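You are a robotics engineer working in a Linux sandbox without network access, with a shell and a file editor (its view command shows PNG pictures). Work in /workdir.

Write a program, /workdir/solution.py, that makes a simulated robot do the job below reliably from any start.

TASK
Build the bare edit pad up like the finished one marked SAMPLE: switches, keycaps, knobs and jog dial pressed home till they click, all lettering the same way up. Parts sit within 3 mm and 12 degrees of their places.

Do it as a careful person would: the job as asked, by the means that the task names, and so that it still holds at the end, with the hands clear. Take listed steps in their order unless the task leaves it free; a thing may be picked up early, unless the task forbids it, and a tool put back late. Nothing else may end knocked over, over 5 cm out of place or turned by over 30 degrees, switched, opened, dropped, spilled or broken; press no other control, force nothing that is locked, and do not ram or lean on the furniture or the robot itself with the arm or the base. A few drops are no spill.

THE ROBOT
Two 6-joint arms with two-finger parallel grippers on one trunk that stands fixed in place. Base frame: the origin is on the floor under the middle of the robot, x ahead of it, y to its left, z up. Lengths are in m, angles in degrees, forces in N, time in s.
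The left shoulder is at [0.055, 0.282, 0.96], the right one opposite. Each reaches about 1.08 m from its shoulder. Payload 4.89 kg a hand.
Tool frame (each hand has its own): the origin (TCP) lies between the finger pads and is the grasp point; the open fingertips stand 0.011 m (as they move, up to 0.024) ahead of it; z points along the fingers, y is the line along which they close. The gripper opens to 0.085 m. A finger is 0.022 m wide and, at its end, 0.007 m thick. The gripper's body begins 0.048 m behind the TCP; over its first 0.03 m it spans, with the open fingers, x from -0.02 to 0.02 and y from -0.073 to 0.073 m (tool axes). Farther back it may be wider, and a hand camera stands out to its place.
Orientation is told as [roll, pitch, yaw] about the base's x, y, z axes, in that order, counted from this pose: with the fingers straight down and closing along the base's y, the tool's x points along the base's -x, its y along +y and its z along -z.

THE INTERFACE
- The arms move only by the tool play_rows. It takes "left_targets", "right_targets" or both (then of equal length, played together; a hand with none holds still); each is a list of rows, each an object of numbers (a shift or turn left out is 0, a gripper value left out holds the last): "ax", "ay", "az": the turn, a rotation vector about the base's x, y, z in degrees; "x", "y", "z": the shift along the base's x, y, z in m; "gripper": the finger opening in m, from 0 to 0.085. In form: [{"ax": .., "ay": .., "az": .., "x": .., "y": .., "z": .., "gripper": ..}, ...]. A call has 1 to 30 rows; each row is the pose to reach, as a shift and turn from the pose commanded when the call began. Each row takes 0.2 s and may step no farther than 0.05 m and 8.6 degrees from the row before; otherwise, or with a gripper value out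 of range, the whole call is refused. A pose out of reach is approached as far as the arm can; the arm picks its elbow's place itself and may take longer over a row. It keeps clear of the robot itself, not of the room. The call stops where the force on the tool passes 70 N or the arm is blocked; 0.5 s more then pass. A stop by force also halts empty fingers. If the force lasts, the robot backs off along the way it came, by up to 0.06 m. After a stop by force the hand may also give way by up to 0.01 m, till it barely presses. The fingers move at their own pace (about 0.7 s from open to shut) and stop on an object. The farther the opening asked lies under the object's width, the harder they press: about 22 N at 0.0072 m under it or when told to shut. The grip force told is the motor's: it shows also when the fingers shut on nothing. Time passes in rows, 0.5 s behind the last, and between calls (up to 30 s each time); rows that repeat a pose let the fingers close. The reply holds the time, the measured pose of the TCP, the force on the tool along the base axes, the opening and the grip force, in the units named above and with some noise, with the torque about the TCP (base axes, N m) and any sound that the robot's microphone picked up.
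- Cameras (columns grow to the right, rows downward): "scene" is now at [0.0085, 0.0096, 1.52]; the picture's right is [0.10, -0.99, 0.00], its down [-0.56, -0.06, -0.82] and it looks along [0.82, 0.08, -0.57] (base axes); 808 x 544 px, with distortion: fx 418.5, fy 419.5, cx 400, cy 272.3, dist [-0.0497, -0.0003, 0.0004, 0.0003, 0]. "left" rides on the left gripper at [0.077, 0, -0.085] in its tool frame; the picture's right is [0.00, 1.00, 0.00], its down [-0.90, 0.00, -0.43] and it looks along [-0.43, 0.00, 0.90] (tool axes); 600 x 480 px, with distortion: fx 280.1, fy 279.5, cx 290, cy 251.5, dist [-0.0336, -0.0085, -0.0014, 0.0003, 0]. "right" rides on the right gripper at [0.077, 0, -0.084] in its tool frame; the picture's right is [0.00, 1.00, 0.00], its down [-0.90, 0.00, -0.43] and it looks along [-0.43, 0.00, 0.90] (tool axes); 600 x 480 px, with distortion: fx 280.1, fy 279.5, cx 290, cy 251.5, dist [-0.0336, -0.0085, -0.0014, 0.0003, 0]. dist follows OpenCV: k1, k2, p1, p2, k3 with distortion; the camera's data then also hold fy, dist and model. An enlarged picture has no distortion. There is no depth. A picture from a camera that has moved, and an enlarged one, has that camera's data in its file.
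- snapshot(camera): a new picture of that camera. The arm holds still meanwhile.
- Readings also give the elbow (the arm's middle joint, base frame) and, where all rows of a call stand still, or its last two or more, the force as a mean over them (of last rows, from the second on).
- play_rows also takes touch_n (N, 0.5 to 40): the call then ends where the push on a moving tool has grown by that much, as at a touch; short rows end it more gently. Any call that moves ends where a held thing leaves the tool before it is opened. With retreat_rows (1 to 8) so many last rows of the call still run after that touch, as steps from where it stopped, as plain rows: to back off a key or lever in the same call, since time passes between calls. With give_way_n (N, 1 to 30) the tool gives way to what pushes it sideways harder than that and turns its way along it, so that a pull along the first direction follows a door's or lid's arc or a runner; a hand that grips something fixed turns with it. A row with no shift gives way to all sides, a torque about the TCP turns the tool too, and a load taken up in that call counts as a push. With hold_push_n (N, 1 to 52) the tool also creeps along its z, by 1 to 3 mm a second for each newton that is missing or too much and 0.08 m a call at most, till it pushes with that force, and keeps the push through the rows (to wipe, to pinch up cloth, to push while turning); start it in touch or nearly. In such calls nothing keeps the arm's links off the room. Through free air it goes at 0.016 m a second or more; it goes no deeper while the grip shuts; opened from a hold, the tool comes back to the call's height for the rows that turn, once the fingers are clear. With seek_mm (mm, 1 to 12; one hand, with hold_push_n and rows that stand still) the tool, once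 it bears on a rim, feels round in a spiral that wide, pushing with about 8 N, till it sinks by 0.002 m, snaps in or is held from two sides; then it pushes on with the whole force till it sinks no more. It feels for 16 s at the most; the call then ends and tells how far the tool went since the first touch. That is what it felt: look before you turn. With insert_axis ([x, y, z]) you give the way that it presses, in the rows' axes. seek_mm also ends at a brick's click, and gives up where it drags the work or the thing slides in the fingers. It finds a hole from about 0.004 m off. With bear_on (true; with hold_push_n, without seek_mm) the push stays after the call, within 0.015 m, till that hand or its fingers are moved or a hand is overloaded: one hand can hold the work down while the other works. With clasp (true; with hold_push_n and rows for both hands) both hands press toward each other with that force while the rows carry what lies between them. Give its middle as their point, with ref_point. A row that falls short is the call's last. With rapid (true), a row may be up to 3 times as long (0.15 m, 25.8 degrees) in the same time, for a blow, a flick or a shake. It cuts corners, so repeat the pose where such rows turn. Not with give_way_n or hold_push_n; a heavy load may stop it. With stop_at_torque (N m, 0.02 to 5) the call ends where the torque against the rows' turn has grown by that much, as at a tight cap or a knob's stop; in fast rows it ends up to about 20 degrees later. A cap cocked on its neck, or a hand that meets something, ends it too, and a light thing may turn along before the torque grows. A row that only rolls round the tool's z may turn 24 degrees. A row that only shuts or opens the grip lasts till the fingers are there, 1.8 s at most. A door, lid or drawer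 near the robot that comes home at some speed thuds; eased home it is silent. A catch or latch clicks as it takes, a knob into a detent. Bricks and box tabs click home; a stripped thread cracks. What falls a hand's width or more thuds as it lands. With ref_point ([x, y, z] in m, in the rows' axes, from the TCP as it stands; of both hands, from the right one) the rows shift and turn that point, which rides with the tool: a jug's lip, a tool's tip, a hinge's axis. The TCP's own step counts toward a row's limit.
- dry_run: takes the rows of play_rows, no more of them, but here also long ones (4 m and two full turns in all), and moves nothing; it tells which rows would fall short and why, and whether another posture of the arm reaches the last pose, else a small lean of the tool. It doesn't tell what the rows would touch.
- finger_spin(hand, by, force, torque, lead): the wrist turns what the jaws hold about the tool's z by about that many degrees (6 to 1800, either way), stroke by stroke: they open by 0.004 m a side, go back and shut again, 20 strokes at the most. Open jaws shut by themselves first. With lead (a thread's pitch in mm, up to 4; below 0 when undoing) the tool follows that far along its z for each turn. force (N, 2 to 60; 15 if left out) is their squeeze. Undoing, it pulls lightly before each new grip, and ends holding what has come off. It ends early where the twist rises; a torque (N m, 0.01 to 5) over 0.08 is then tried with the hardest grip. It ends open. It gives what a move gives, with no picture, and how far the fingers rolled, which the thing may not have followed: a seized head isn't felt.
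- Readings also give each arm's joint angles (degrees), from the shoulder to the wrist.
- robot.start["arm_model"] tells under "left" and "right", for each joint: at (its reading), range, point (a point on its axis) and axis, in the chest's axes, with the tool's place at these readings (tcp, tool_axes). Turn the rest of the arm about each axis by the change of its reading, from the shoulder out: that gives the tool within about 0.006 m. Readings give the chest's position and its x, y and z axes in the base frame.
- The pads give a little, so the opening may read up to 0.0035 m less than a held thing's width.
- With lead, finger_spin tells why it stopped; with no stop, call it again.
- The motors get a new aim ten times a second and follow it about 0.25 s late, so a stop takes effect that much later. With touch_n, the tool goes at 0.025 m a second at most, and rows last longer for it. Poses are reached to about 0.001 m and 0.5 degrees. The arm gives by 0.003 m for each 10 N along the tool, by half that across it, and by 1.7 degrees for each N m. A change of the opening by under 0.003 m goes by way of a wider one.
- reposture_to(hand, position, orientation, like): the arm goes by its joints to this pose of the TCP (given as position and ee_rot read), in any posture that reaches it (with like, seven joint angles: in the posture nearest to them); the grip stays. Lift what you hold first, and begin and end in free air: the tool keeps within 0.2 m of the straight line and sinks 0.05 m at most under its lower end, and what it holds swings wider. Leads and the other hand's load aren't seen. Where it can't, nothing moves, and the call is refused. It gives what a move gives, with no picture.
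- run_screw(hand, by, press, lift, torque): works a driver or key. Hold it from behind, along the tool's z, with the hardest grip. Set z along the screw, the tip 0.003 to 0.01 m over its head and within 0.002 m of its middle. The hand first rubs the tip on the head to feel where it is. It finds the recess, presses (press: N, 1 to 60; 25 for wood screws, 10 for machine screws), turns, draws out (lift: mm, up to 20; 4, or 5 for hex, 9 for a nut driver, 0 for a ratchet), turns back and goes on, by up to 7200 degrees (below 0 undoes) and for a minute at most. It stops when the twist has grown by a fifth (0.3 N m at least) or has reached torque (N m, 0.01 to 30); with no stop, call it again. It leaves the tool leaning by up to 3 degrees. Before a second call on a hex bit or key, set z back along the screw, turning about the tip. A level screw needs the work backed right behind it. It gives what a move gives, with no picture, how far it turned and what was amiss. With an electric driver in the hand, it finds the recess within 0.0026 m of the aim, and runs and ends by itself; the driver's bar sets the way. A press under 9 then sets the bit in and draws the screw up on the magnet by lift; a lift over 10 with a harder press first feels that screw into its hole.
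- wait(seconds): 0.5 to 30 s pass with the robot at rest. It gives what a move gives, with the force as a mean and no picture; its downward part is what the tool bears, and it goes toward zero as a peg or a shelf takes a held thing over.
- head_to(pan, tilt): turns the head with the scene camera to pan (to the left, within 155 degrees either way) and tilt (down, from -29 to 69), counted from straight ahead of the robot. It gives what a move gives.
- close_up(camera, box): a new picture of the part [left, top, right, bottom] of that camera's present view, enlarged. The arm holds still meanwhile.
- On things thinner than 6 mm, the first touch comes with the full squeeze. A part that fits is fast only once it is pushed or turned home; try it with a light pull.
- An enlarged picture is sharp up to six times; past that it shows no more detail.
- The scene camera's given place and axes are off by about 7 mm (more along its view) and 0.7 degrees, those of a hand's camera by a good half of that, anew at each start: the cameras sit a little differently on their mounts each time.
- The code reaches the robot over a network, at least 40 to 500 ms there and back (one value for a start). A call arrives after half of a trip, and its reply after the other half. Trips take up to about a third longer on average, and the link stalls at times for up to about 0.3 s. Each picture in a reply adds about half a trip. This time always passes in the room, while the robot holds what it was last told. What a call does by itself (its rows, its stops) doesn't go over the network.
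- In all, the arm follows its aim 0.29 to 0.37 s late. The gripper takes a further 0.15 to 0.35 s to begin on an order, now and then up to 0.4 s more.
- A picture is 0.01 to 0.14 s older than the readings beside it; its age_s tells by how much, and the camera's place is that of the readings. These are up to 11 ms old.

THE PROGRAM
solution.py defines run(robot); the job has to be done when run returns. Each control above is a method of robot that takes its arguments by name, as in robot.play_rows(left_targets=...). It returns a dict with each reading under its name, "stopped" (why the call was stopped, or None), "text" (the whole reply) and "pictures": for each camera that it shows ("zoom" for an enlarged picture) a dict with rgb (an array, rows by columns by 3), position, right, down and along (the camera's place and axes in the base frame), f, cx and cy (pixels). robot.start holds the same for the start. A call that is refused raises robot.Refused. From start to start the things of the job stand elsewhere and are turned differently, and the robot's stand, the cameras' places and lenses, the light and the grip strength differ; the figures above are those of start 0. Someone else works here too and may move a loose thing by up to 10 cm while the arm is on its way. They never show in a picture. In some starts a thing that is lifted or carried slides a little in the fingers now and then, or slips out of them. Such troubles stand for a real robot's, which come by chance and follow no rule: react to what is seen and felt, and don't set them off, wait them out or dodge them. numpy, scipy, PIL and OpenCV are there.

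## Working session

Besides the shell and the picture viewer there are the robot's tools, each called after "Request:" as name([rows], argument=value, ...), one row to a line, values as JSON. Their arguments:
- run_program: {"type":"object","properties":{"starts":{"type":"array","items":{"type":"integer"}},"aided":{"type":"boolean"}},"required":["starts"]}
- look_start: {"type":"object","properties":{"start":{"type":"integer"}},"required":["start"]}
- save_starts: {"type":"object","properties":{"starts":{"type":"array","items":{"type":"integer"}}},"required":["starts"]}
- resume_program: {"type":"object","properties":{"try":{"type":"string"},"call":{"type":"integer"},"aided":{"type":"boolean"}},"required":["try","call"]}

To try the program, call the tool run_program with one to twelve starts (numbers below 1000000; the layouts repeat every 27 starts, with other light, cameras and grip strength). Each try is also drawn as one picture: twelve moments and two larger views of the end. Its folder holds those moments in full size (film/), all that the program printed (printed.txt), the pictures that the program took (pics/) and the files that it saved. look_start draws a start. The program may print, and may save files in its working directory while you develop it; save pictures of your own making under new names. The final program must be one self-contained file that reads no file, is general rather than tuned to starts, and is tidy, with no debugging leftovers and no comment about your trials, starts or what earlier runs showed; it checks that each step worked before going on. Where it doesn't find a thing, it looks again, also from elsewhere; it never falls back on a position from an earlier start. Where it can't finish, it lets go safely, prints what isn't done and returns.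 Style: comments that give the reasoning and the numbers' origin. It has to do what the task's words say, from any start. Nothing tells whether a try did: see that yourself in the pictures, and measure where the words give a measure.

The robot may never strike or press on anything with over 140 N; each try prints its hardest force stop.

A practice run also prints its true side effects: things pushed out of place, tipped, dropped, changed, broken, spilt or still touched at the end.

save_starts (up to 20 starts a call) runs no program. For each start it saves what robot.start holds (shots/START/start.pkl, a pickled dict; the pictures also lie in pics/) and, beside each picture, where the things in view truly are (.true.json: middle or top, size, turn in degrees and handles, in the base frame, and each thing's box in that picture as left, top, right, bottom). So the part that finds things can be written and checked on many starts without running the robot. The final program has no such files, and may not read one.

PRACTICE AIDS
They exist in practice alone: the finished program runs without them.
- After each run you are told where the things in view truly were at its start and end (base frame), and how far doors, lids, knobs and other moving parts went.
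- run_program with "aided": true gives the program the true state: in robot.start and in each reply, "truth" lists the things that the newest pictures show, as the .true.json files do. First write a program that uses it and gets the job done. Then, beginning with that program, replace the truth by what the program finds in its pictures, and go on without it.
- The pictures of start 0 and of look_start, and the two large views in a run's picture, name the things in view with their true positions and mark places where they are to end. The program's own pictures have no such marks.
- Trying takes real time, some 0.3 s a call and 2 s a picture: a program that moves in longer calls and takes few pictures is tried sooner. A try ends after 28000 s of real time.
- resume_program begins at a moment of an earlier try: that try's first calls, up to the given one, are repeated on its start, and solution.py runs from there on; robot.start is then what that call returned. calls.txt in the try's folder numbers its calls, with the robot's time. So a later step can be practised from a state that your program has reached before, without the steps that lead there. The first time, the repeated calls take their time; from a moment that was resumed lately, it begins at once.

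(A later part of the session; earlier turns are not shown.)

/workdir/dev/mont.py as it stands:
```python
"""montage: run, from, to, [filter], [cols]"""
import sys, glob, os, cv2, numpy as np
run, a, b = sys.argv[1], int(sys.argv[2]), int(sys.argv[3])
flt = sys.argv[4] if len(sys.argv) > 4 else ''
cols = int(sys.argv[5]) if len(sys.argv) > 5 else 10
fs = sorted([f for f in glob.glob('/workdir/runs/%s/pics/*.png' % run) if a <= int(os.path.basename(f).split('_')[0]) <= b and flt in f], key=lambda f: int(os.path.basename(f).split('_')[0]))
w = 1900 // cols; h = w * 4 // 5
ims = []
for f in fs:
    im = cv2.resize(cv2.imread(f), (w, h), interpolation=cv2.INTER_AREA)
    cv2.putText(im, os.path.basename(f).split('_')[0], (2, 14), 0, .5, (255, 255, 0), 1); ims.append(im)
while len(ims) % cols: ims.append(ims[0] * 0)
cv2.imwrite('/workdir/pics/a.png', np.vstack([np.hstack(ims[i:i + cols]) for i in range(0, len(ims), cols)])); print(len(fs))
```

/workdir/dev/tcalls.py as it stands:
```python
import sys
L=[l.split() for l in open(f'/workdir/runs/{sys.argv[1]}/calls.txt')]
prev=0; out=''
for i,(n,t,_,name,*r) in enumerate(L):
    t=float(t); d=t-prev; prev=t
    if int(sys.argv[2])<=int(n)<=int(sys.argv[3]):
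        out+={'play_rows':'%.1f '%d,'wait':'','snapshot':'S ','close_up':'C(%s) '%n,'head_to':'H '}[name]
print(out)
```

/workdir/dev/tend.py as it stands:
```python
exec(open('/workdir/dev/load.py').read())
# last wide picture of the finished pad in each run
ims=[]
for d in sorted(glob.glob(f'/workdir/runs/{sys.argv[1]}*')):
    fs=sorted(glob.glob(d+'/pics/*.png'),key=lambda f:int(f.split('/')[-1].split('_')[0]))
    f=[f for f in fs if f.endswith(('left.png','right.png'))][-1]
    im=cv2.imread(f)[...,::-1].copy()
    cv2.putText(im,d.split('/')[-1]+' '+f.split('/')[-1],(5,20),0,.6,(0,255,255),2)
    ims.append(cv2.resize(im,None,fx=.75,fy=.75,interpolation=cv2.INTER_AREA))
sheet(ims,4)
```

Request:
run_program(starts=[169,170,171,172,173,174,175,176,177,178,179,180], aided=false)

```text
start 169: the program ran to its end; ended at 983 s after 770 calls; force stops 0; side effects: none; picture: runs/039_start169/film.png
truly, at the start (base frame, m): bare edit pad middle [0.845, 0.1, 0.798], turned -90.0 degrees; key switch middle [0.941, 0.058, 0.787], turned -122.0 degrees; rec keycap middle [0.943, 0.012, 0.786], turned -134.0 degrees; key switch middle [0.87, 0.331, 0.787], turned 31.0 degrees; play keycap middle [0.729, -0.152, 0.786], turned -70.0 degrees; stop keycap middle [0.801, -0.16, 0.786], turned 63.0 degrees; key switch middle [0.73, 0.285, 0.787], turned -13.0 degrees; loop keycap middle [0.748, 0.028, 0.786], turned -117.0 degrees; key switch middle [0.929, 0.166, 0.787], turned 97.0 degrees; undo keycap middle [0.732, 0.099, 0.786], turned -17.0 degrees; key switch middle [0.829, 0.444, 0.787], turned 142.0 degrees; mark keycap middle [0.751, -0.013, 0.786], turned -63.0 degrees; key switch middle [0.761, 0.408, 0.787], turned -140.0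 degrees; solo keycap middle [0.791, -0.055, 0.786], turned 9.0 degrees; key switch middle [0.764, 0.183, 0.787], turned 27.0 degrees; save keycap middle [0.736, 0.145, 0.786], turned -86.0 degrees
truly, at the end (base frame, m): bare edit pad middle [0.845, 0.1, 0.798], turned -90.0 degrees; key switch middle [0.865, 0.151, 0.807], turned -180.0 degrees; rec keycap middle [0.825, 0.174, 0.817], turned -90.0 degrees; key switch middle [0.865, 0.105, 0.807], turned 90.0 degrees; play keycap middle [0.825, 0.151, 0.817], turned -90.0 degrees; stop keycap middle [0.825, 0.128, 0.817], turned -90.0 degrees; key switch middle [0.865, 0.128, 0.807], turned -90.0 degrees; loop keycap middle [0.825, 0.105, 0.817], turned -90.0 degrees; key switch middle [0.825, 0.105, 0.807], turned -180.0 degrees; undo keycap middle [0.865, 0.174, 0.817], turned -90.0 degrees; key switch middle [0.825, 0.174, 0.807], turned 90.0 degrees; mark keycap middle [0.865, 0.151, 0.817], turned -89.0 degrees; solo keycap middle [0.865, 0.128, 0.817], turned -90.0 degrees; key switch middle [0.865, 0.174, 0.807], turned 0.0 degrees; save keycap middle [0.865, 0.105, 0.817], turned -90.0 degrees; small pad knob middle [0.874, 0.064, 0.814], turned 101.0 degrees
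switch: it is no longer where it was; trying again
The pad is built up.

start 170: the program ran to its end; ended at 1157 s after 865 calls; force stops 0; side effects: none; picture: runs/039_start170/film.png
truly, at the start (base frame, m): bare edit pad middle [0.845, 0.15, 0.798], turned -90.0 degrees; key switch middle [0.905, 0.469, 0.787], turned 12.0 degrees; rec keycap middle [0.743, 0.136, 0.786], turned -165.0 degrees; key switch middle [0.801, -0.002, 0.787], turned 177.0 degrees; play keycap middle [0.78, -0.078, 0.786], turned -161.0 degrees; key switch middle [0.937, 0.084, 0.787], turned 42.0 degrees; stop keycap middle [0.769, -0.208, 0.786], turned -74.0 degrees; key switch middle [0.893, 0.362, 0.787], turned 119.0 degrees; loop keycap middle [0.764, -0.003, 0.786], turned 159.0 degrees; key switch middle [0.935, 0.264, 0.787], turned -117.0 degrees; undo keycap middle [0.737, -0.052, 0.786], turned 7.0 degrees; key switch middle [0.835, 0.486, 0.787], turned -110.0 degrees; mark keycap middle [0.767, 0.212, 0.786], turned 11.0 degrees; key switch middle [0.923, 0.409, 0.787], turned -50.0 degrees; solo keycap middle [0.759, 0.081, 0.786], turned 11.0 degrees; key switch middle [0.751, 0.452, 0.787], turned 131.0 degrees
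truly, at the end (base frame, m): bare edit pad middle [0.845, 0.15, 0.798], turned -90.0 degrees; key switch middle [0.825, 0.224, 0.807], turned 0.0 degrees; rec keycap middle [0.825, 0.224, 0.817], turned -90.0 degrees; play keycap middle [0.825, 0.201, 0.817], turned -90.0 degrees; key switch middle [0.865, 0.201, 0.807], turned 0.0 degrees; stop keycap middle [0.825, 0.178, 0.817], turned -90.0 degrees; key switch middle [0.865, 0.178, 0.807], turned 179.0 degrees; loop keycap middle [0.825, 0.155, 0.817], turned -90.0 degrees; key switch middle [0.865, 0.224, 0.807], turned -90.0 degrees; undo keycap middle [0.865, 0.224, 0.817], turned -90.0 degrees; mark keycap middle [0.865, 0.201, 0.817], turned -90.0 degrees; key switch middle [0.865, 0.155, 0.807], turned 0.0 degrees; solo keycap middle [0.865, 0.178, 0.817], turned -90.0 degrees; save keycap middle [0.865, 0.155, 0.817], turned -90.0 degrees; small pad knob middle [0.874, 0.114, 0.814], turned 85.0 degrees; small pad knob middle [0.874, 0.076, 0.814], turned 85.0 degrees
orange keycap: the fingers didn't close on its sides; trying again
black keycap: the arm didn't arrive: stopped in row 9 (left hand): the held thing left the tool; the commanded pose is now the measured one; trying again
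The pad is built up.

start 171: the program ran to its end; ended at 1396 s after 848 calls; force stops 0; side effects: none; picture: runs/039_start171/film.png
truly, at the start (base frame, m): bare edit pad middle [0.795, 0.05, 0.798], turned -90.0 degrees; key switch middle [0.694, 0.048, 0.787], turned 133.0 degrees; rec keycap middle [0.889, -0.015, 0.786], turned -40.0 degrees; key switch middle [0.888, 0.283, 0.787], turned -90.0 degrees; play keycap middle [0.704, -0.203, 0.786], turned 37.0 degrees; key switch middle [0.852, 0.346, 0.787], turned -137.0 degrees; stop keycap middle [0.773, -0.231, 0.786], turned -74.0 degrees; key switch middle [0.688, -0.039, 0.787], turned -66.0 degrees; loop keycap middle [0.688, 0.105, 0.786], turned 101.0 degrees; key switch middle [0.698, 0.148, 0.787], turned 174.0 degrees; undo keycap middle [0.755, -0.306, 0.786], turned 15.0 degrees; key switch middle [0.709, 0.398, 0.787], turned -124.0 degrees; mark keycap middle [0.76, -0.188, 0.786], turned 6.0 degrees; key switch middle [0.85, 0.278, 0.787], turned -13.0 degrees; solo keycap middle [0.693, -0.11, 0.786], turned -124.0 degrees; key switch middle [0.757, -0.084, 0.787], turned 41.0 degrees
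truly, at the end (base frame, m): bare edit pad middle [0.795, 0.05, 0.798], turned -90.0 degrees; key switch middle [0.815, 0.124, 0.807], turned 180.0 degrees; rec keycap middle [0.775, 0.124, 0.817], turned -90.0 degrees; key switch middle [0.815, 0.055, 0.807], turned 180.0 degrees; play keycap middle [0.775, 0.101, 0.817], turned -90.0 degrees; stop keycap middle [0.775, 0.078, 0.817], turned -90.0 degrees; key switch middle [0.815, 0.078, 0.807], turned -90.0 degrees; loop keycap middle [0.775, 0.055, 0.817], turned -90.0 degrees; key switch middle [0.815, 0.101, 0.807], turned 180.0 degrees; undo keycap middle [0.815, 0.124, 0.817], turned -90.0 degrees; mark keycap middle [0.815, 0.101, 0.817], turned -90.0 degrees; solo keycap middle [0.815, 0.078, 0.817], turned -91.0 degrees; key switch middle [0.775, 0.055, 0.807], turned 90.0 degrees; save keycap middle [0.815, 0.055, 0.817], turned -90.0 degrees; small pad knob middle [0.824, -0.024, 0.814], turned -53.0 degrees; small pad knob middle [0.824, 0.014, 0.814], turned -149.0 degrees
switch: the hand was stopped on its way down; trying again
The pad is built up.

start 172: the program ran to its end; ended at 1331 s after 937 calls; force stops 0; side effects: none; picture: runs/039_start172/film.png
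truly, at the start (base frame, m): bare edit pad middle [0.895, 0.15, 0.798], turned -90.0 degrees; key switch middle [0.947, 0.379, 0.787], turned -162.0 degrees; rec keycap middle [0.796, 0.168, 0.786], turned -174.0 degrees; key switch middle [0.824, 0.265, 0.787], turned -41.0 degrees; play keycap middle [0.831, 0.007, 0.786], turned 130.0 degrees; key switch middle [0.892, 0.555, 0.787], turned -7.0 degrees; stop keycap middle [0.875, -0.13, 0.786], turned -87.0 degrees; key switch middle [0.779, 0.049, 0.787], turned 12.0 degrees; loop keycap middle [0.997, 0.254, 0.786], turned -118.0 degrees; key switch middle [0.804, 0.49, 0.787], turned 141.0 degrees; undo keycap middle [0.984, -0.246, 0.786], turned 163.0 degrees; key switch middle [0.78, 0.223, 0.787], turned 83.0 degrees; mark keycap middle [0.926, -0.272, 0.786], turned 5.0 degrees; key switch middle [0.99, 0.167, 0.787], turned 120.0 degrees; solo keycap middle [0.817, -0.037, 0.786], turned -31.0 degrees; key switch middle [0.811, 0.129, 0.787], turned -106.0 degrees
truly, at the end (base frame, m): bare edit pad middle [0.895, 0.15, 0.798], turned -90.0 degrees; key switch middle [0.915, 0.178, 0.807], turned -90.0 degrees; rec keycap middle [0.875, 0.224, 0.817], turned -90.0 degrees; key switch middle [0.875, 0.178, 0.807], turned 0.0 degrees; play keycap middle [0.875, 0.201, 0.817], turned -90.0 degrees; key switch middle [0.915, 0.155, 0.807], turned -90.0 degrees; stop keycap middle [0.875, 0.178, 0.817], turned -90.0 degrees; loop keycap middle [0.875, 0.155, 0.817], turned -91.0 degrees; key switch middle [0.875, 0.155, 0.807], turned -180.0 degrees; undo keycap middle [0.915, 0.224, 0.817], turned -90.0 degrees; mark keycap middle [0.915, 0.201, 0.817], turned -90.0 degrees; key switch middle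 [0.915, 0.201, 0.807], turned 180.0 degrees; solo keycap middle [0.915, 0.178, 0.817], turned -90.0 degrees; save keycap middle [0.915, 0.155, 0.817], turned -90.0 degrees; small pad knob middle [0.924, 0.076, 0.814], turned -96.0 degrees; small pad knob middle [0.924, 0.114, 0.814], turned 5.0 degrees
orange keycap: the arm didn't arrive: stopped in row 3 (left hand): the held thing left the tool; the commanded pose is now the measured one; trying again
The pad is built up.

start 173: the program ran to its end; ended at 1880 s after 1212 calls; force stops 0; side effects: none; picture: runs/039_start173/film.png
truly, at the start (base frame, m): bare edit pad middle [0.895, 0.1, 0.798], turned -90.0 degrees; key switch middle [0.941, 0.432, 0.787], turned -179.0 degrees; rec keycap middle [0.824, -0.044, 0.786], turned -161.0 degrees; key switch middle [0.907, 0.295, 0.787], turned 108.0 degrees; play keycap middle [0.781, 0.125, 0.786], turned -83.0 degrees; key switch middle [0.899, 0.467, 0.787], turned 121.0 degrees; stop keycap middle [0.808, 0.009, 0.786], turned 30.0 degrees; key switch middle [0.992, 0.151, 0.787], turned -71.0 degrees; loop keycap middle [0.777, -0.052, 0.786], turned 142.0 degrees; key switch middle [0.98, 0.329, 0.787], turned 119.0 degrees; undo keycap middle [0.822, -0.108, 0.786], turned -58.0 degrees; key switch middle [0.857, 0.412, 0.787], turned 59.0 degrees; mark keycap middle [0.804, -0.207, 0.786], turned 59.0 degrees; key switch middle [0.905, 0.402, 0.787], turned 173.0 degrees; solo keycap middle [0.796, 0.164, 0.786], turned 63.0 degrees; key switch middle [0.989, 0.058, 0.787], turned -144.0 degrees
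truly, at the end (base frame, m): bare edit pad middle [0.892, 0.096, 0.798], turned -89.0 degrees; key switch middle [0.911, 0.171, 0.807], turned -179.0 degrees; rec keycap middle [0.871, 0.17, 0.817], turned -89.0 degrees; key switch middle [0.871, 0.17, 0.807], turned 92.0 degrees; play keycap middle [0.872, 0.147, 0.817], turned -89.0 degrees; stop keycap middle [0.872, 0.124, 0.817], turned -89.0 degrees; loop keycap middle [0.872, 0.101, 0.817], turned -89.0 degrees; key switch middle [0.872, 0.101, 0.807], turned 91.0 degrees; undo keycap middle [0.911, 0.171, 0.817], turned -89.0 degrees; key switch middle [0.872, 0.147, 0.807], turned 1.0 degrees; mark keycap middle [0.912, 0.148, 0.817], turned -89.0 degrees; key switch middle [0.911, 0.101, 0.808], turned 64.0 degrees; solo keycap middle [0.912, 0.125, 0.817], turned -89.0 degrees; key switch middle [0.912, 0.148, 0.807], turned -89.0 degrees; save keycap middle [0.804, 0.05, 0.786], turned 91.0 degrees; small pad knob middle [0.922, 0.061, 0.814], turned 164.0 degrees
switch: the arm didn't arrive: stopped in row 2 (left hand): the held thing left the tool; the commanded pose is now the measured one; trying again
switch: the hand was stopped on its way down; trying again
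switch: the arm didn't arrive: stopped in row 6 (left hand): the held thing left the tool; the commanded pose is now the measured one; trying again
switch: the hand was stopped on its way down; trying again
switch: a finger rests on something and would jam; trying again
switch: the hand was stopped on its way down; trying again
switch: a finger rests on something and would jam; trying again
switch: the hand was stopped on its way down; trying again
switch: the hand was stopped on its way down; trying again
switch: a finger rests on something and would jam; trying again
switch: a finger rests on something and would jam; trying again
Not done: switch, white keycap

start 174: the program ran to its end; ended at 1687 s after 1146 calls; force stops 0; side effects: none; picture: runs/039_start174/film.png
truly, at the start (base frame, m): bare edit pad middle [0.795, 0.1, 0.798], turned -90.0 degrees; key switch middle [0.704, 0.201, 0.787], turned 170.0 degrees; rec keycap middle [0.71, 0.13, 0.786], turned -60.0 degrees; key switch middle [0.692, 0.262, 0.787], turned -173.0 degrees; play keycap middle [0.773, -0.308, 0.786], turned -174.0 degrees; key switch middle [0.725, 0.425, 0.787], turned -143.0 degrees; stop keycap middle [0.83, -0.295, 0.786], turned 93.0 degrees; key switch middle [0.881, 0.14, 0.787], turned 145.0 degrees; loop keycap middle [0.894, 0.206, 0.786], turned -21.0 degrees; key switch middle [0.671, 0.335, 0.787], turned -22.0 degrees; undo keycap middle [0.701, -0.011, 0.786], turned -22.0 degrees; key switch middle [0.874, 0.408, 0.787], turned 50.0 degrees; mark keycap middle [0.709, 0.078, 0.786], turned -171.0 degrees; key switch middle [0.704, 0.035, 0.787], turned 58.0 degrees; solo keycap middle [0.72, -0.05, 0.786], turned 102.0 degrees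; key switch middle [0.892, 0.051, 0.787], turned -90.0 degrees
truly, at the end (base frame, m): bare edit pad middle [0.794, 0.1, 0.798], turned -89.0 degrees; rec keycap middle [0.773, 0.174, 0.817], turned -89.0 degrees; play keycap middle [0.774, 0.151, 0.817], turned -89.0 degrees; stop keycap middle [0.774, 0.128, 0.817], turned -89.0 degrees; loop keycap middle [0.774, 0.105, 0.817], turned -89.0 degrees; undo keycap middle [0.813, 0.175, 0.817], turned -89.0 degrees; mark keycap middle [0.814, 0.152, 0.817], turned -90.0 degrees; solo keycap middle [0.814, 0.129, 0.817], turned -89.0 degrees; save keycap middle [0.814, 0.106, 0.817], turned -90.0 degrees; small pad knob middle [0.823, 0.065, 0.814], turned 155.0 degrees; small pad knob middle [0.824, 0.027, 0.814], turned -170.0 degrees; jog dial middle [0.778, 0.045, 0.814], turned 150.0 degrees; f two piano key middle [0.537, -0.567, 0.67], turned to -0.0 degrees (shut 0.0, open 3.0); e two piano key middle [0.538, -0.548, 0.67], turned to -0.0 degrees (shut 0.0, open 3.0); g two piano key middle [0.536, -0.592, 0.67], turned to -0.0 degrees (shut 0.0, open 3.0); d two piano key middle [0.537, -0.522, 0.67], turned to -0.0 degrees (shut 0.0, open 3.0)
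truly, parts that move: f two piano key turns from 0 (shut) to 3 (open) degrees: -0 at the start, -0 to -0 on the way, -0 at the end; e two piano key turns from 0 (shut) to 3 (open) degrees: -0 at the start, -0 to -0 on the way, -0 at the end; g two piano key turns from 0 (shut) to 3 (open) degrees: -0 at the start, -0 to -0 on the way, -0 at the end; d two piano key turns from 0 (shut) to 3 (open) degrees: -0 at the start, -0 to -0 on the way, -0 at the end
switch: the arm didn't arrive: stopped in row 12 (left hand): the held thing left the tool; the commanded pose is now the measured one; trying again
switch: the arm didn't arrive: stopped in row 9 (left hand): the held thing left the tool; the commanded pose is now the measured one; trying again
switch: the hand was stopped on its way down; trying again
switch: the hand was stopped on its way down; trying again
switch: the hand was stopped on its way down; trying again
switch: the hand was stopped on its way down; trying again
switch: the hand was stopped on its way down; trying again
The pad is built up.

start 175: the program ran to its end; ended at 1282 s after 927 calls; force stops 0; side effects: none; picture: runs/039_start175/film.png
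truly, at the start (base frame, m): bare edit pad middle [0.845, 0.05, 0.798], turned -90.0 degrees; key switch middle [0.886, 0.204, 0.787], turned 38.0 degrees; rec keycap middle [0.757, 0.155, 0.786], turned -59.0 degrees; key switch middle [0.939, 0.096, 0.787], turned -121.0 degrees; play keycap middle [0.773, -0.217, 0.786], turned -47.0 degrees; key switch middle [0.929, 0.298, 0.787], turned 32.0 degrees; stop keycap middle [0.732, -0.206, 0.786], turned -51.0 degrees; key switch middle [0.761, 0.093, 0.787], turned 121.0 degrees; loop keycap middle [0.943, -0.073, 0.786], turned -50.0 degrees; key switch middle [0.737, 0.23, 0.787], turned -128.0 degrees; undo keycap middle [0.744, 0.014, 0.786], turned -101.0 degrees; key switch middle [0.857, 0.355, 0.787], turned -176.0 degrees; mark keycap middle [0.749, -0.255, 0.786], turned 180.0 degrees; key switch middle [0.733, 0.287, 0.787], turned 77.0 degrees; solo keycap middle [0.735, -0.03, 0.786], turned 113.0 degrees; key switch middle [0.872, 0.27, 0.787], turned 44.0 degrees
truly, at the end (base frame, m): bare edit pad middle [0.845, 0.05, 0.798], turned -90.0 degrees; key switch middle [0.865, 0.101, 0.807], turned 89.0 degrees; rec keycap middle [0.825, 0.124, 0.817], turned -89.0 degrees; key switch middle [0.865, 0.055, 0.807], turned -180.0 degrees; play keycap middle [0.825, 0.101, 0.817], turned -90.0 degrees; key switch middle [0.865, 0.078, 0.807], turned 90.0 degrees; stop keycap middle [0.825, 0.078, 0.817], turned -90.0 degrees; key switch middle [0.865, 0.124, 0.807], turned 90.0 degrees; loop keycap middle [0.825, 0.055, 0.817], turned -90.0 degrees; key switch middle [0.825, 0.055, 0.807], turned 180.0 degrees; undo keycap middle [0.865, 0.124, 0.817], turned -90.0 degrees; key switch middle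 [0.825, 0.101, 0.807], turned 90.0 degrees; mark keycap middle [0.865, 0.101, 0.817], turned -90.0 degrees; key switch middle [0.825, 0.078, 0.807], turned 0.0 degrees; solo keycap middle [0.865, 0.078, 0.817], turned -90.0 degrees; key switch middle [0.825, 0.124, 0.807], turned 0.0 degrees
yellow keycap: it has slid in the fingers; trying again
The pad is built up.

start 176: the program ran to its end; ended at 1179 s after 760 calls; force stops 0; side effects: none; picture: runs/039_start176/film.png
truly, at the start (base frame, m): bare edit pad middle [0.895, 0.1, 0.798], turned -90.0 degrees; key switch middle [0.907, 0.266, 0.787], turned -107.0 degrees; rec keycap middle [0.831, -0.055, 0.786], turned -97.0 degrees; key switch middle [0.787, 0.297, 0.787], turned -65.0 degrees; play keycap middle [0.786, -0.223, 0.786], turned 95.0 degrees; key switch middle [0.774, 0.387, 0.787], turned 32.0 degrees; stop keycap middle [0.833, -0.185, 0.786], turned 114.0 degrees; key switch middle [0.943, 0.226, 0.787], turned 28.0 degrees; loop keycap middle [0.806, 0.078, 0.786], turned 142.0 degrees; key switch middle [0.807, 0.183, 0.787], turned -145.0 degrees; undo keycap middle [0.773, -0.007, 0.786], turned -173.0 degrees; key switch middle [0.875, 0.431, 0.787], turned -101.0 degrees; mark keycap middle [0.991, -0.01, 0.786], turned -133.0 degrees; key switch middle [0.767, 0.189, 0.787], turned 106.0 degrees; solo keycap middle [0.786, -0.103, 0.786], turned -63.0 degrees; key switch middle [0.981, 0.37, 0.787], turned -49.0 degrees
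truly, at the end (base frame, m): bare edit pad middle [0.894, 0.1, 0.798], turned -89.0 degrees; rec keycap middle [0.873, 0.174, 0.817], turned -89.0 degrees; key switch middle [0.874, 0.105, 0.807], turned 1.0 degrees; play keycap middle [0.874, 0.151, 0.817], turned -89.0 degrees; key switch middle [0.914, 0.128, 0.807], turned 91.0 degrees; stop keycap middle [0.874, 0.128, 0.817], turned -89.0 degrees; loop keycap middle [0.874, 0.105, 0.817], turned -90.0 degrees; key switch middle [0.913, 0.174, 0.807], turned -179.0 degrees; undo keycap middle [0.913, 0.174, 0.817], turned -89.0 degrees; mark keycap middle [0.914, 0.151, 0.817], turned -89.0 degrees; solo keycap middle [0.914, 0.128, 0.817], turned -89.0 degrees; key switch middle [0.914, 0.105, 0.807], turned -179.0 degrees; save keycap middle [0.914, 0.105, 0.817], turned -89.0 degrees; small pad knob middle [0.923, 0.064, 0.814], turned 145.0 degrees; small pad knob middle [0.924, 0.026, 0.814], turned 67.0 degrees; jog dial middle [0.878, 0.045, 0.814], turned 98.0 degrees
The pad is built up.

start 177: the program ran to its end; ended at 1162 s after 863 calls; force stops 0; side effects: none; picture: runs/039_start177/film.png
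truly, at the start (base frame, m): bare edit pad middle [0.895, 0.1, 0.798], turned -90.0 degrees; key switch middle [0.867, 0.455, 0.787], turned -5.0 degrees; rec keycap middle [0.996, 0.189, 0.786], turned -121.0 degrees; key switch middle [0.978, 0.084, 0.787], turned 134.0 degrees; play keycap middle [0.844, -0.127, 0.786], turned 177.0 degrees; key switch middle [0.836, -0.041, 0.787], turned 27.0 degrees; stop keycap middle [0.822, -0.252, 0.786], turned -48.0 degrees; key switch middle [0.916, 0.23, 0.787], turned 117.0 degrees; loop keycap middle [0.997, 0.14, 0.786], turned -35.0 degrees; key switch middle [0.878, 0.39, 0.787], turned 6.0 degrees; undo keycap middle [0.946, -0.308, 0.786], turned -127.0 degrees; key switch middle [0.974, 0.42, 0.787], turned -119.0 degrees; mark keycap middle [0.981, 0.008, 0.786], turned 63.0 degrees; key switch middle [0.81, 0.126, 0.787], turned 134.0 degrees; solo keycap middle [0.808, 0.044, 0.786], turned 117.0 degrees; key switch middle [0.965, 0.231, 0.787], turned 115.0 degrees
truly, at the end (base frame, m): bare edit pad middle [0.894, 0.1, 0.798], turned -90.0 degrees; rec keycap middle [0.874, 0.174, 0.817], turned -89.0 degrees; key switch middle [0.874, 0.128, 0.807], turned -179.0 degrees; play keycap middle [0.874, 0.151, 0.817], turned -90.0 degrees; stop keycap middle [0.874, 0.128, 0.817], turned -90.0 degrees; loop keycap middle [0.874, 0.105, 0.817], turned -89.0 degrees; key switch middle [0.874, 0.105, 0.807], turned 0.0 degrees; undo keycap middle [0.914, 0.174, 0.817], turned -90.0 degrees; mark keycap middle [0.914, 0.151, 0.817], turned -90.0 degrees; key switch middle [0.914, 0.174, 0.807], turned -180.0 degrees; solo keycap middle [0.914, 0.128, 0.817], turned -90.0 degrees; key switch middle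 [0.914, 0.105, 0.807], turned 1.0 degrees; save keycap middle [0.914, 0.105, 0.817], turned -90.0 degrees; small pad knob middle [0.924, 0.064, 0.814], turned 62.0 degrees; small pad knob middle [0.924, 0.026, 0.814], turned 79.0 degrees; jog dial middle [0.878, 0.045, 0.814], turned -1.0 degrees
The pad is built up.

start 178: the program ran to its end; ended at 1270 s after 866 calls; force stops 0; side effects: none; picture: runs/039_start178/film.png
truly, at the start (base frame, m): bare edit pad middle [0.846, 0.189, 0.798], turned -89.0 degrees; key switch middle [0.734, 0.509, 0.787], turned -145.0 degrees; rec keycap middle [0.708, 0.101, 0.786], turned 71.0 degrees; key switch middle [0.692, 0.051, 0.787], turned 159.0 degrees; play keycap middle [0.748, -0.232, 0.786], turned 78.0 degrees; key switch middle [0.826, 0.498, 0.787], turned 8.0 degrees; stop keycap middle [0.785, 0.063, 0.786], turned 48.0 degrees; key switch middle [0.748, 0.277, 0.787], turned -137.0 degrees; loop keycap middle [0.683, 0.253, 0.786], turned 93.0 degrees; key switch middle [0.751, 0.121, 0.787], turned 141.0 degrees; undo keycap middle [0.711, -0.186, 0.786], turned 108.0 degrees; key switch middle [0.71, 0.583, 0.787], turned 42.0 degrees; mark keycap middle [0.73, -0.058, 0.786], turned -84.0 degrees; key switch middle [0.83, 0.334, 0.787], turned -56.0 degrees; solo keycap middle [0.747, 0.181, 0.786], turned 14.0 degrees; key switch middle [0.672, 0.165, 0.787], turned -128.0 degrees
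truly, at the end (base frame, m): bare edit pad middle [0.846, 0.189, 0.798], turned -89.0 degrees; key switch middle [0.866, 0.194, 0.807], turned -179.0 degrees; rec keycap middle [0.825, 0.263, 0.817], turned -90.0 degrees; key switch middle [0.865, 0.24, 0.807], turned 91.0 degrees; play keycap middle [0.825, 0.24, 0.817], turned -90.0 degrees; stop keycap middle [0.825, 0.217, 0.817], turned -89.0 degrees; loop keycap middle [0.826, 0.194, 0.817], turned -89.0 degrees; key switch middle [0.865, 0.263, 0.807], turned -180.0 degrees; undo keycap middle [0.865, 0.263, 0.817], turned -90.0 degrees; key switch middle [0.825, 0.263, 0.807], turned 1.0 degrees; mark keycap middle [0.865, 0.24, 0.817], turned -90.0 degrees; key switch middle [0.865, 0.217, 0.807], turned 1.0 degrees; solo keycap middle [0.865, 0.217, 0.817], turned -89.0 degrees; save keycap middle [0.866, 0.194, 0.817], turned -90.0 degrees; small pad knob middle [0.875, 0.115, 0.814], turned 99.0 degrees; small pad knob middle [0.875, 0.153, 0.814], turned -101.0 degrees
switch: it is no longer where it was; trying again
white keycap: the arm didn't arrive: stopped in row 10 (left hand): the held thing left the tool; the commanded pose is now the measured one; trying again
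The pad is built up.

start 179: the program ran to its end; ended at 1220 s after 868 calls; force stops 0; side effects: none; picture: runs/039_start179/film.png
truly, at the start (base frame, m): bare edit pad middle [0.795, 0.15, 0.798], turned -90.0 degrees; key switch middle [0.688, 0.244, 0.787], turned -1.0 degrees; rec keycap middle [0.77, 0.012, 0.786], turned 61.0 degrees; key switch middle [0.892, 0.096, 0.787], turned 176.0 degrees; play keycap middle [0.742, -0.144, 0.786], turned 90.0 degrees; key switch middle [0.873, 0.226, 0.787], turned -159.0 degrees; stop keycap middle [0.755, -0.098, 0.786], turned 9.0 degrees; key switch middle [0.83, 0.31, 0.787], turned 76.0 degrees; loop keycap middle [0.682, 0.066, 0.786], turned -85.0 degrees; key switch middle [0.678, 0.293, 0.787], turned 118.0 degrees; undo keycap middle [0.812, -0.248, 0.786], turned -57.0 degrees; key switch middle [0.883, 0.268, 0.787], turned 106.0 degrees; mark keycap middle [0.884, 0.143, 0.786], turned 161.0 degrees; key switch middle [0.816, 0.363, 0.787], turned -110.0 degrees; solo keycap middle [0.727, -0.047, 0.786], turned -50.0 degrees; key switch middle [0.729, -0.006, 0.787], turned 129.0 degrees
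truly, at the end (base frame, m): bare edit pad middle [0.794, 0.15, 0.798], turned -90.0 degrees; rec keycap middle [0.773, 0.224, 0.817], turned -90.0 degrees; key switch middle [0.813, 0.224, 0.807], turned -180.0 degrees; play keycap middle [0.774, 0.201, 0.817], turned -90.0 degrees; key switch middle [0.773, 0.224, 0.807], turned -179.0 degrees; stop keycap middle [0.774, 0.178, 0.817], turned -90.0 degrees; loop keycap middle [0.774, 0.155, 0.817], turned -90.0 degrees; undo keycap middle [0.813, 0.224, 0.817], turned -90.0 degrees; mark keycap middle [0.814, 0.201, 0.817], turned -90.0 degrees; solo keycap middle [0.814, 0.178, 0.817], turned -90.0 degrees; save keycap middle [0.814, 0.155, 0.817], turned -90.0 degrees; small pad knob middle [0.823, 0.114, 0.814], turned -87.0 degrees; small pad knob middle [0.823, 0.076, 0.814], turned -168.0 degrees; jog dial middle [0.777, 0.095, 0.814], turned -100.0 degrees; a two piano key middle [0.536, -0.567, 0.67], turned to -0.0 degrees (shut 0.0, open 3.0); g two piano key middle [0.536, -0.542, 0.67], turned to -0.0 degrees (shut 0.0, open 3.0)
truly, parts that move: a two piano key turns from 0 (shut) to 3 (open) degrees: -0 at the start, -0 to -0 on the way, -0 at the end; g two piano key turns from 0 (shut) to 3 (open) degrees: -0 at the start, -0 to -0 on the way, -0 at the end
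purple keycap: it has slid in the fingers; trying again
red keycap: the arm didn't arrive: stopped in row 7 (left hand): the held thing left the tool; the commanded pose is now the measured one; trying again
The pad is built up.

start 180: the program ran to its end; ended at 1333 s after 959 calls; force stops 0; side effects: none; picture: runs/039_start180/film.png
truly, at the start (base frame, m): bare edit pad middle [0.845, 0.05, 0.798], turned -90.0 degrees; key switch middle [0.741, 0.121, 0.787], turned 2.0 degrees; rec keycap middle [0.811, -0.116, 0.786], turned -51.0 degrees; key switch middle [0.886, 0.327, 0.787], turned 170.0 degrees; play keycap middle [0.934, -0.328, 0.786], turned 85.0 degrees; key switch middle [0.731, 0.157, 0.787], turned 163.0 degrees; stop keycap middle [0.818, -0.33, 0.786], turned -22.0 degrees; key switch middle [0.933, 0.244, 0.787], turned 38.0 degrees; loop keycap middle [0.725, -0.145, 0.786], turned 62.0 degrees; key switch middle [0.871, 0.234, 0.787], turned 149.0 degrees; undo keycap middle [0.793, -0.178, 0.786], turned -52.0 degrees; key switch middle [0.942, -0.007, 0.787], turned 76.0 degrees; mark keycap middle [0.864, -0.347, 0.786], turned 101.0 degrees; key switch middle [0.911, 0.196, 0.787], turned -44.0 degrees; solo keycap middle [0.748, -0.041, 0.786], turned 131.0 degrees; key switch middle [0.942, 0.083, 0.787], turned 45.0 degrees
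truly, at the end (base frame, m): bare edit pad middle [0.844, 0.05, 0.798], turned -90.0 degrees; key switch middle [0.863, 0.124, 0.807], turned 0.0 degrees; rec keycap middle [0.823, 0.124, 0.817], turned -90.0 degrees; key switch middle [0.824, 0.078, 0.807], turned 90.0 degrees; play keycap middle [0.823, 0.101, 0.817], turned -90.0 degrees; key switch middle [0.824, 0.055, 0.807], turned 90.0 degrees; stop keycap middle [0.824, 0.078, 0.817], turned -90.0 degrees; key switch middle [0.823, 0.124, 0.807], turned 0.0 degrees; loop keycap middle [0.824, 0.055, 0.817], turned -90.0 degrees; key switch middle [0.864, 0.055, 0.807], turned 90.0 degrees; undo keycap middle [0.863, 0.124, 0.817], turned -90.0 degrees; mark keycap middle [0.863, 0.101, 0.817], turned -90.0 degrees; solo keycap middle [0.864, 0.078, 0.817], turned -90.0 degrees; key switch middle [0.864, 0.078, 0.807], turned 0.0 degrees; save keycap middle [0.864, 0.055, 0.817], turned -90.0 degrees; small pad knob middle [0.873, 0.014, 0.814], turned 12.0 degrees
The pad is built up.
```

```bash
cd /workdir && python dev/tend.py 039 && cp pics/a.png pics/b.png && python dev/mont.py 039_start173 170 1000 zoom 14
```

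```text
132
```

View /workdir/pics/b.png

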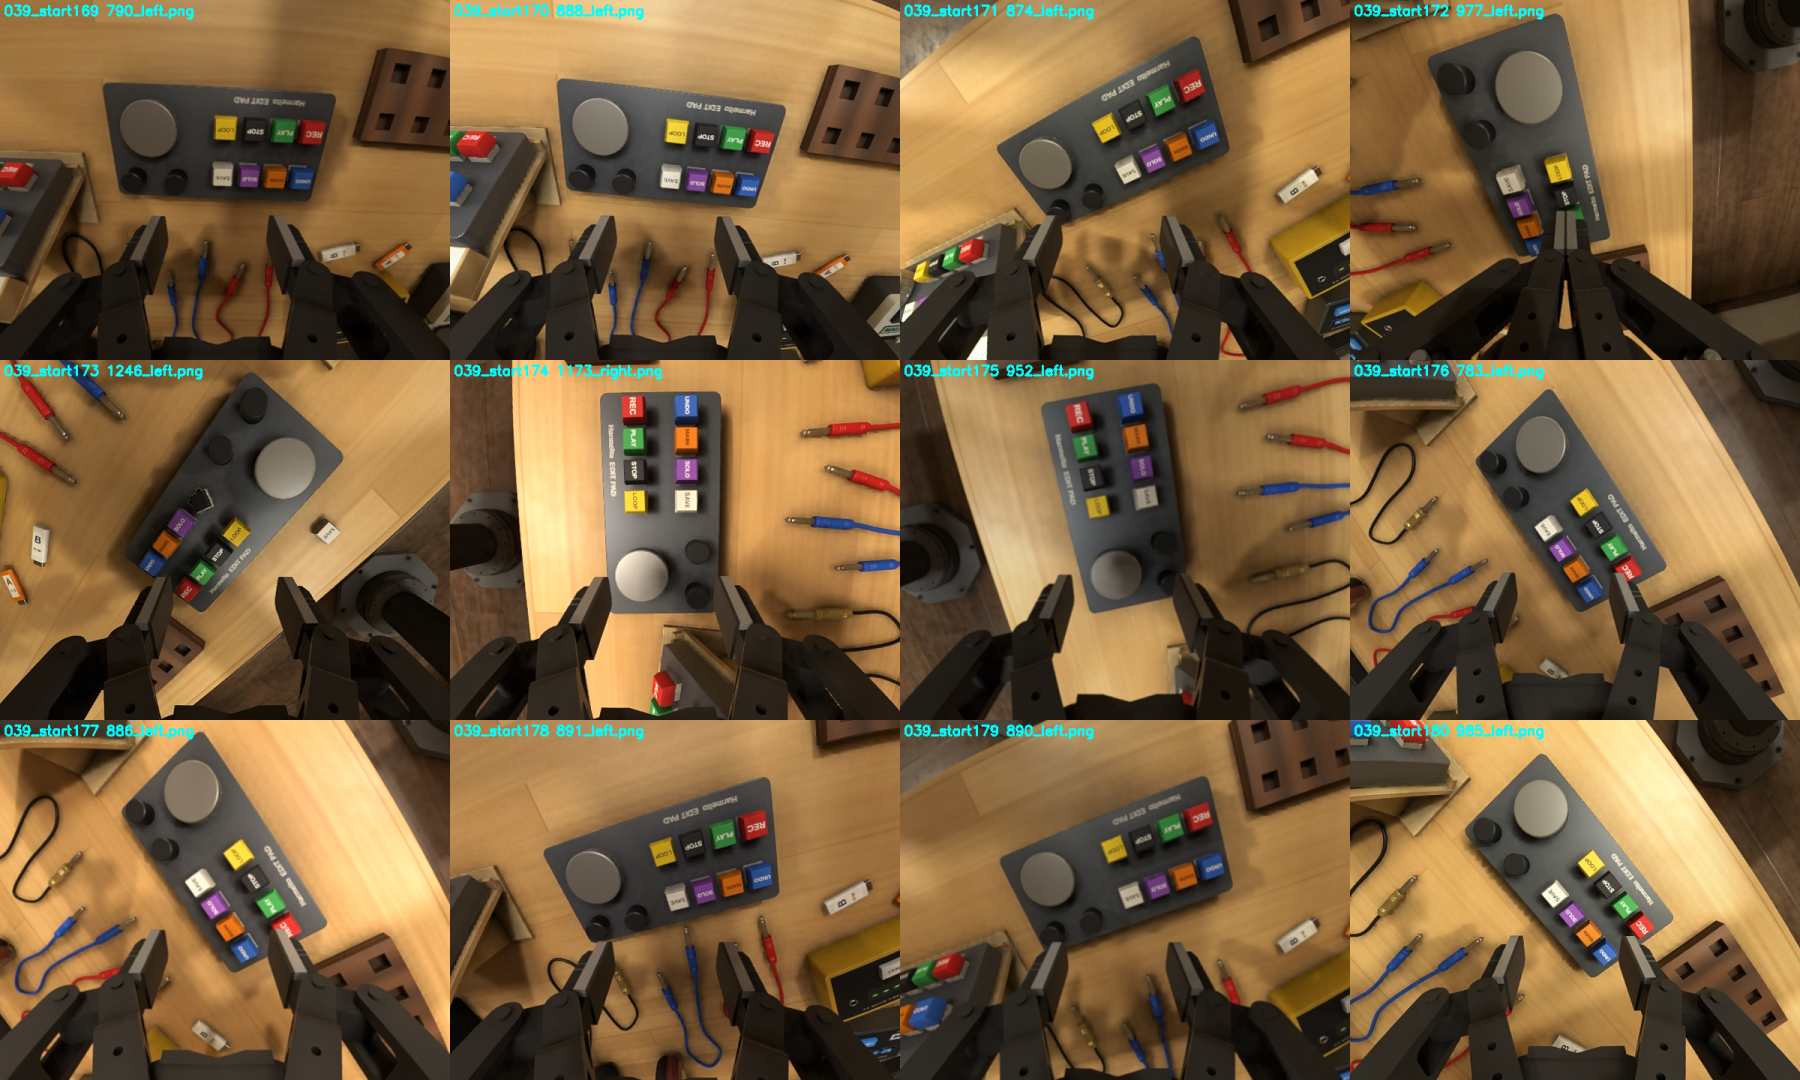

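View /workdir/pics/a.png

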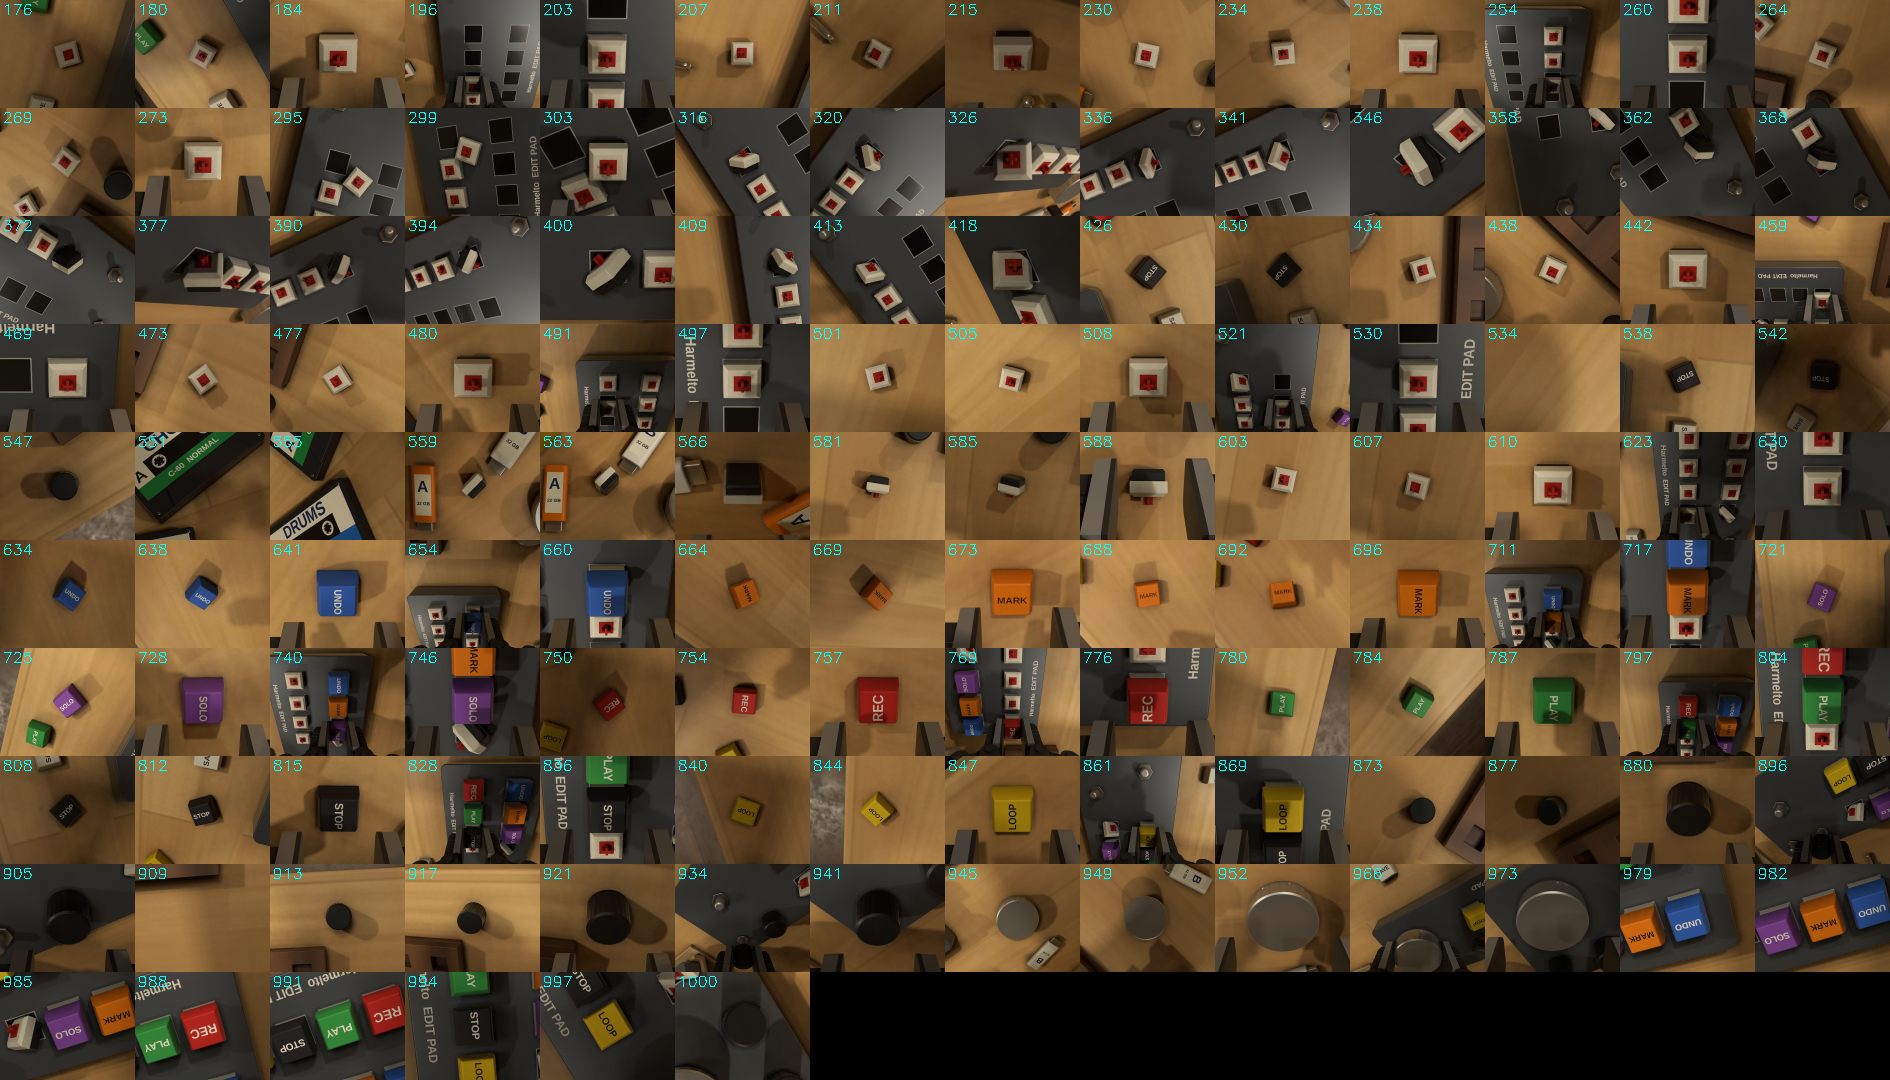

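```bash
cd /workdir && sed -n '/def free_spots/,$p' src/h_desk.py; grep -n -A8 "def resting" src/b_shapes.py; grep -n "UPRIGHT =" src/*.py; sed -n '/^class Shape/,/def __add__/p' src/b_shapes.py; python dev/tcalls.py 039_start173 240 400
```

```text
    def free_spots(self, kind, near):
        """Level poses, turned every way, on bare desk with room for a part and the fingers."""
        bare = (self.limits == 0) & (self.inland > 20 * MM)
        room = ndimage.distance_transform_edt(bare) * self.CELL
        places = self.cells[::8, ::8][room[::8, ::8] > kind.width / 2 + 20 * MM]
        return np.array([pose_of(place, turn(UP * yaw)) for yaw in range(0, 360, 30)
                         for place in places[np.argsort(norm(places - near))[:80]]])


class Relief:
    """The desk's limits on a finer grid, with bodies of known shape in their true
    form. `known` and `left_out` are lists of (shape, pose)."""
    FINER = 3
    CELL = Desk.CELL / FINER

    def __init__(self, desk, known, left_out=()):
        self.desk = desk
        self.origin = desk.cells[0, 0] - (X + Y) * self.CELL * (self.FINER // 2)
        self.heights = np.kron(desk.limits * (desk.inland >= 0),
                               np.ones((self.FINER, self.FINER), np.float32))
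        # The limits are loose round a body, where no camera sees its foot.
        for shape, pose in (*known, *left_out):
            outline = cv2.convexHull(self.index(apply(pose, shape.corners))[:, ::-1].copy())
            cv2.fillConvexPoly(self.heights, outline, 0)
            cv2.polylines(self.heights, [outline], True, 0, round(12 * MM / self.CELL))
        for shape, pose in known:
            for number, hull in enumerate(shape.hulls):
                corners = self.index(apply(pose, hull))
                window = tuple(map(slice, corners.min(0), corners.max(0) + 1))
                rows, columns = np.mgrid[window] * self.CELL
                cells = self.origin + rows[..., None] * X + columns[..., None] * Y
                self.heights[window] = self.heights[window].clip(top_of(shape, pose, cells, number))
        self.widened = {by: cv2.dilate(self.heights, np.ones((2 * by + 1, 2 * by + 1)))
                        for by in (0, 2, 10)}

    @cached_property
    def unknown(self):
        """Stretches of 25 mm or more over which no free air has been seen, with a rim of
        10 mm. Things there may be of any height."""
        unknown = np.uint8(self.heights == np.float32(Desk.LEVELS[-1]))
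        return cv2.dilate(cv2.erode(unknown, np.ones((25, 25))), np.ones((45, 45))) > 0

    def index(self, points):
        index = np.rint((points - self.origin)[..., :2] / self.CELL).astype(np.int32)
        return index.clip(0, np.int32(self.heights.shape) - 1)

    def inland(self, point):
        return self.desk.inland[tuple(self.index(point) // self.FINER)]

    def read(self, layer, points):
        index = self.index(points)
        return layer[index[..., 0], index[..., 1]]

    def depths(self, points, widening=0):
        """How deep points lie in the relief, widened by so many mm."""
        return self.origin[2] + self.read(self.widened[widening], points) - points[..., 2]


49:    def resting(self, axes):
50-        """The pose with these axes that has the middle over the origin and the
51-        lowest corner level with it."""
52-        place = -axes @ self.middle
53-        place[2] = -(self.corners @ axes[2]).min()
54-        return pose_of(place, axes)
55-
56-
57-# The plastics' hues, measured as log(red / green) and log(green / blue), less those of
src/g_parts.py:9:UPRIGHT = 10  # a part tilted less than this stands on its foot
class Shape:
    """Convex bodies, given by points on their edges and faces."""
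    edges: np.ndarray    # rows: point, direction, and the normal if it is on a round wall
    faces: np.ndarray    # rows: point, normal scaled by the area, colour number
    hulls: list          # each body's corners
    planes: list         # each body's bounding planes

    def __add__(self, other):
1.1 1.0 1.5 1.0 1.1 1.0 1.7 1.0 5.3 S 1.7 1.2 1.9 1.0 1.8 S C(258) 2.2 S C(262) S 3.2 C(266) 1.7 1.4 1.7 1.0 1.8 1.3 1.6 1.0 2.0 S C(278) 3.5 S C(282) S 5.9 5.0 C(287) 1.5 1.1 1.0 1.1 1.7 1.1 5.3 S C(297) 1.8 S C(301) S 7.1 4.1 C(306) 2.0 1.1 1.0 1.1 1.9 5.7 1.0 2.7 S C(317) 2.0 S C(321) S 2.6 S C(326) 2.5 S C(330) S 6.5 4.7 C(335) 1.5 1.1 1.0 1.7 1.2 1.1 1.0 1.1 5.1 S C(347) 1.9 S C(351) S 7.2 4.2 C(356) 2.1 1.1 2.0 5.7 1.0 3.6 S C(365) 2.3 S C(369) S 3.9 C(373) 1.4 1.0 1.8 1.1 2.5 S C(381) 1.8 S C(385) 7.3 S C(389) 3.0 S C(393) 4.3 C(396) 1.7 1.1 1.0 1.1 
```

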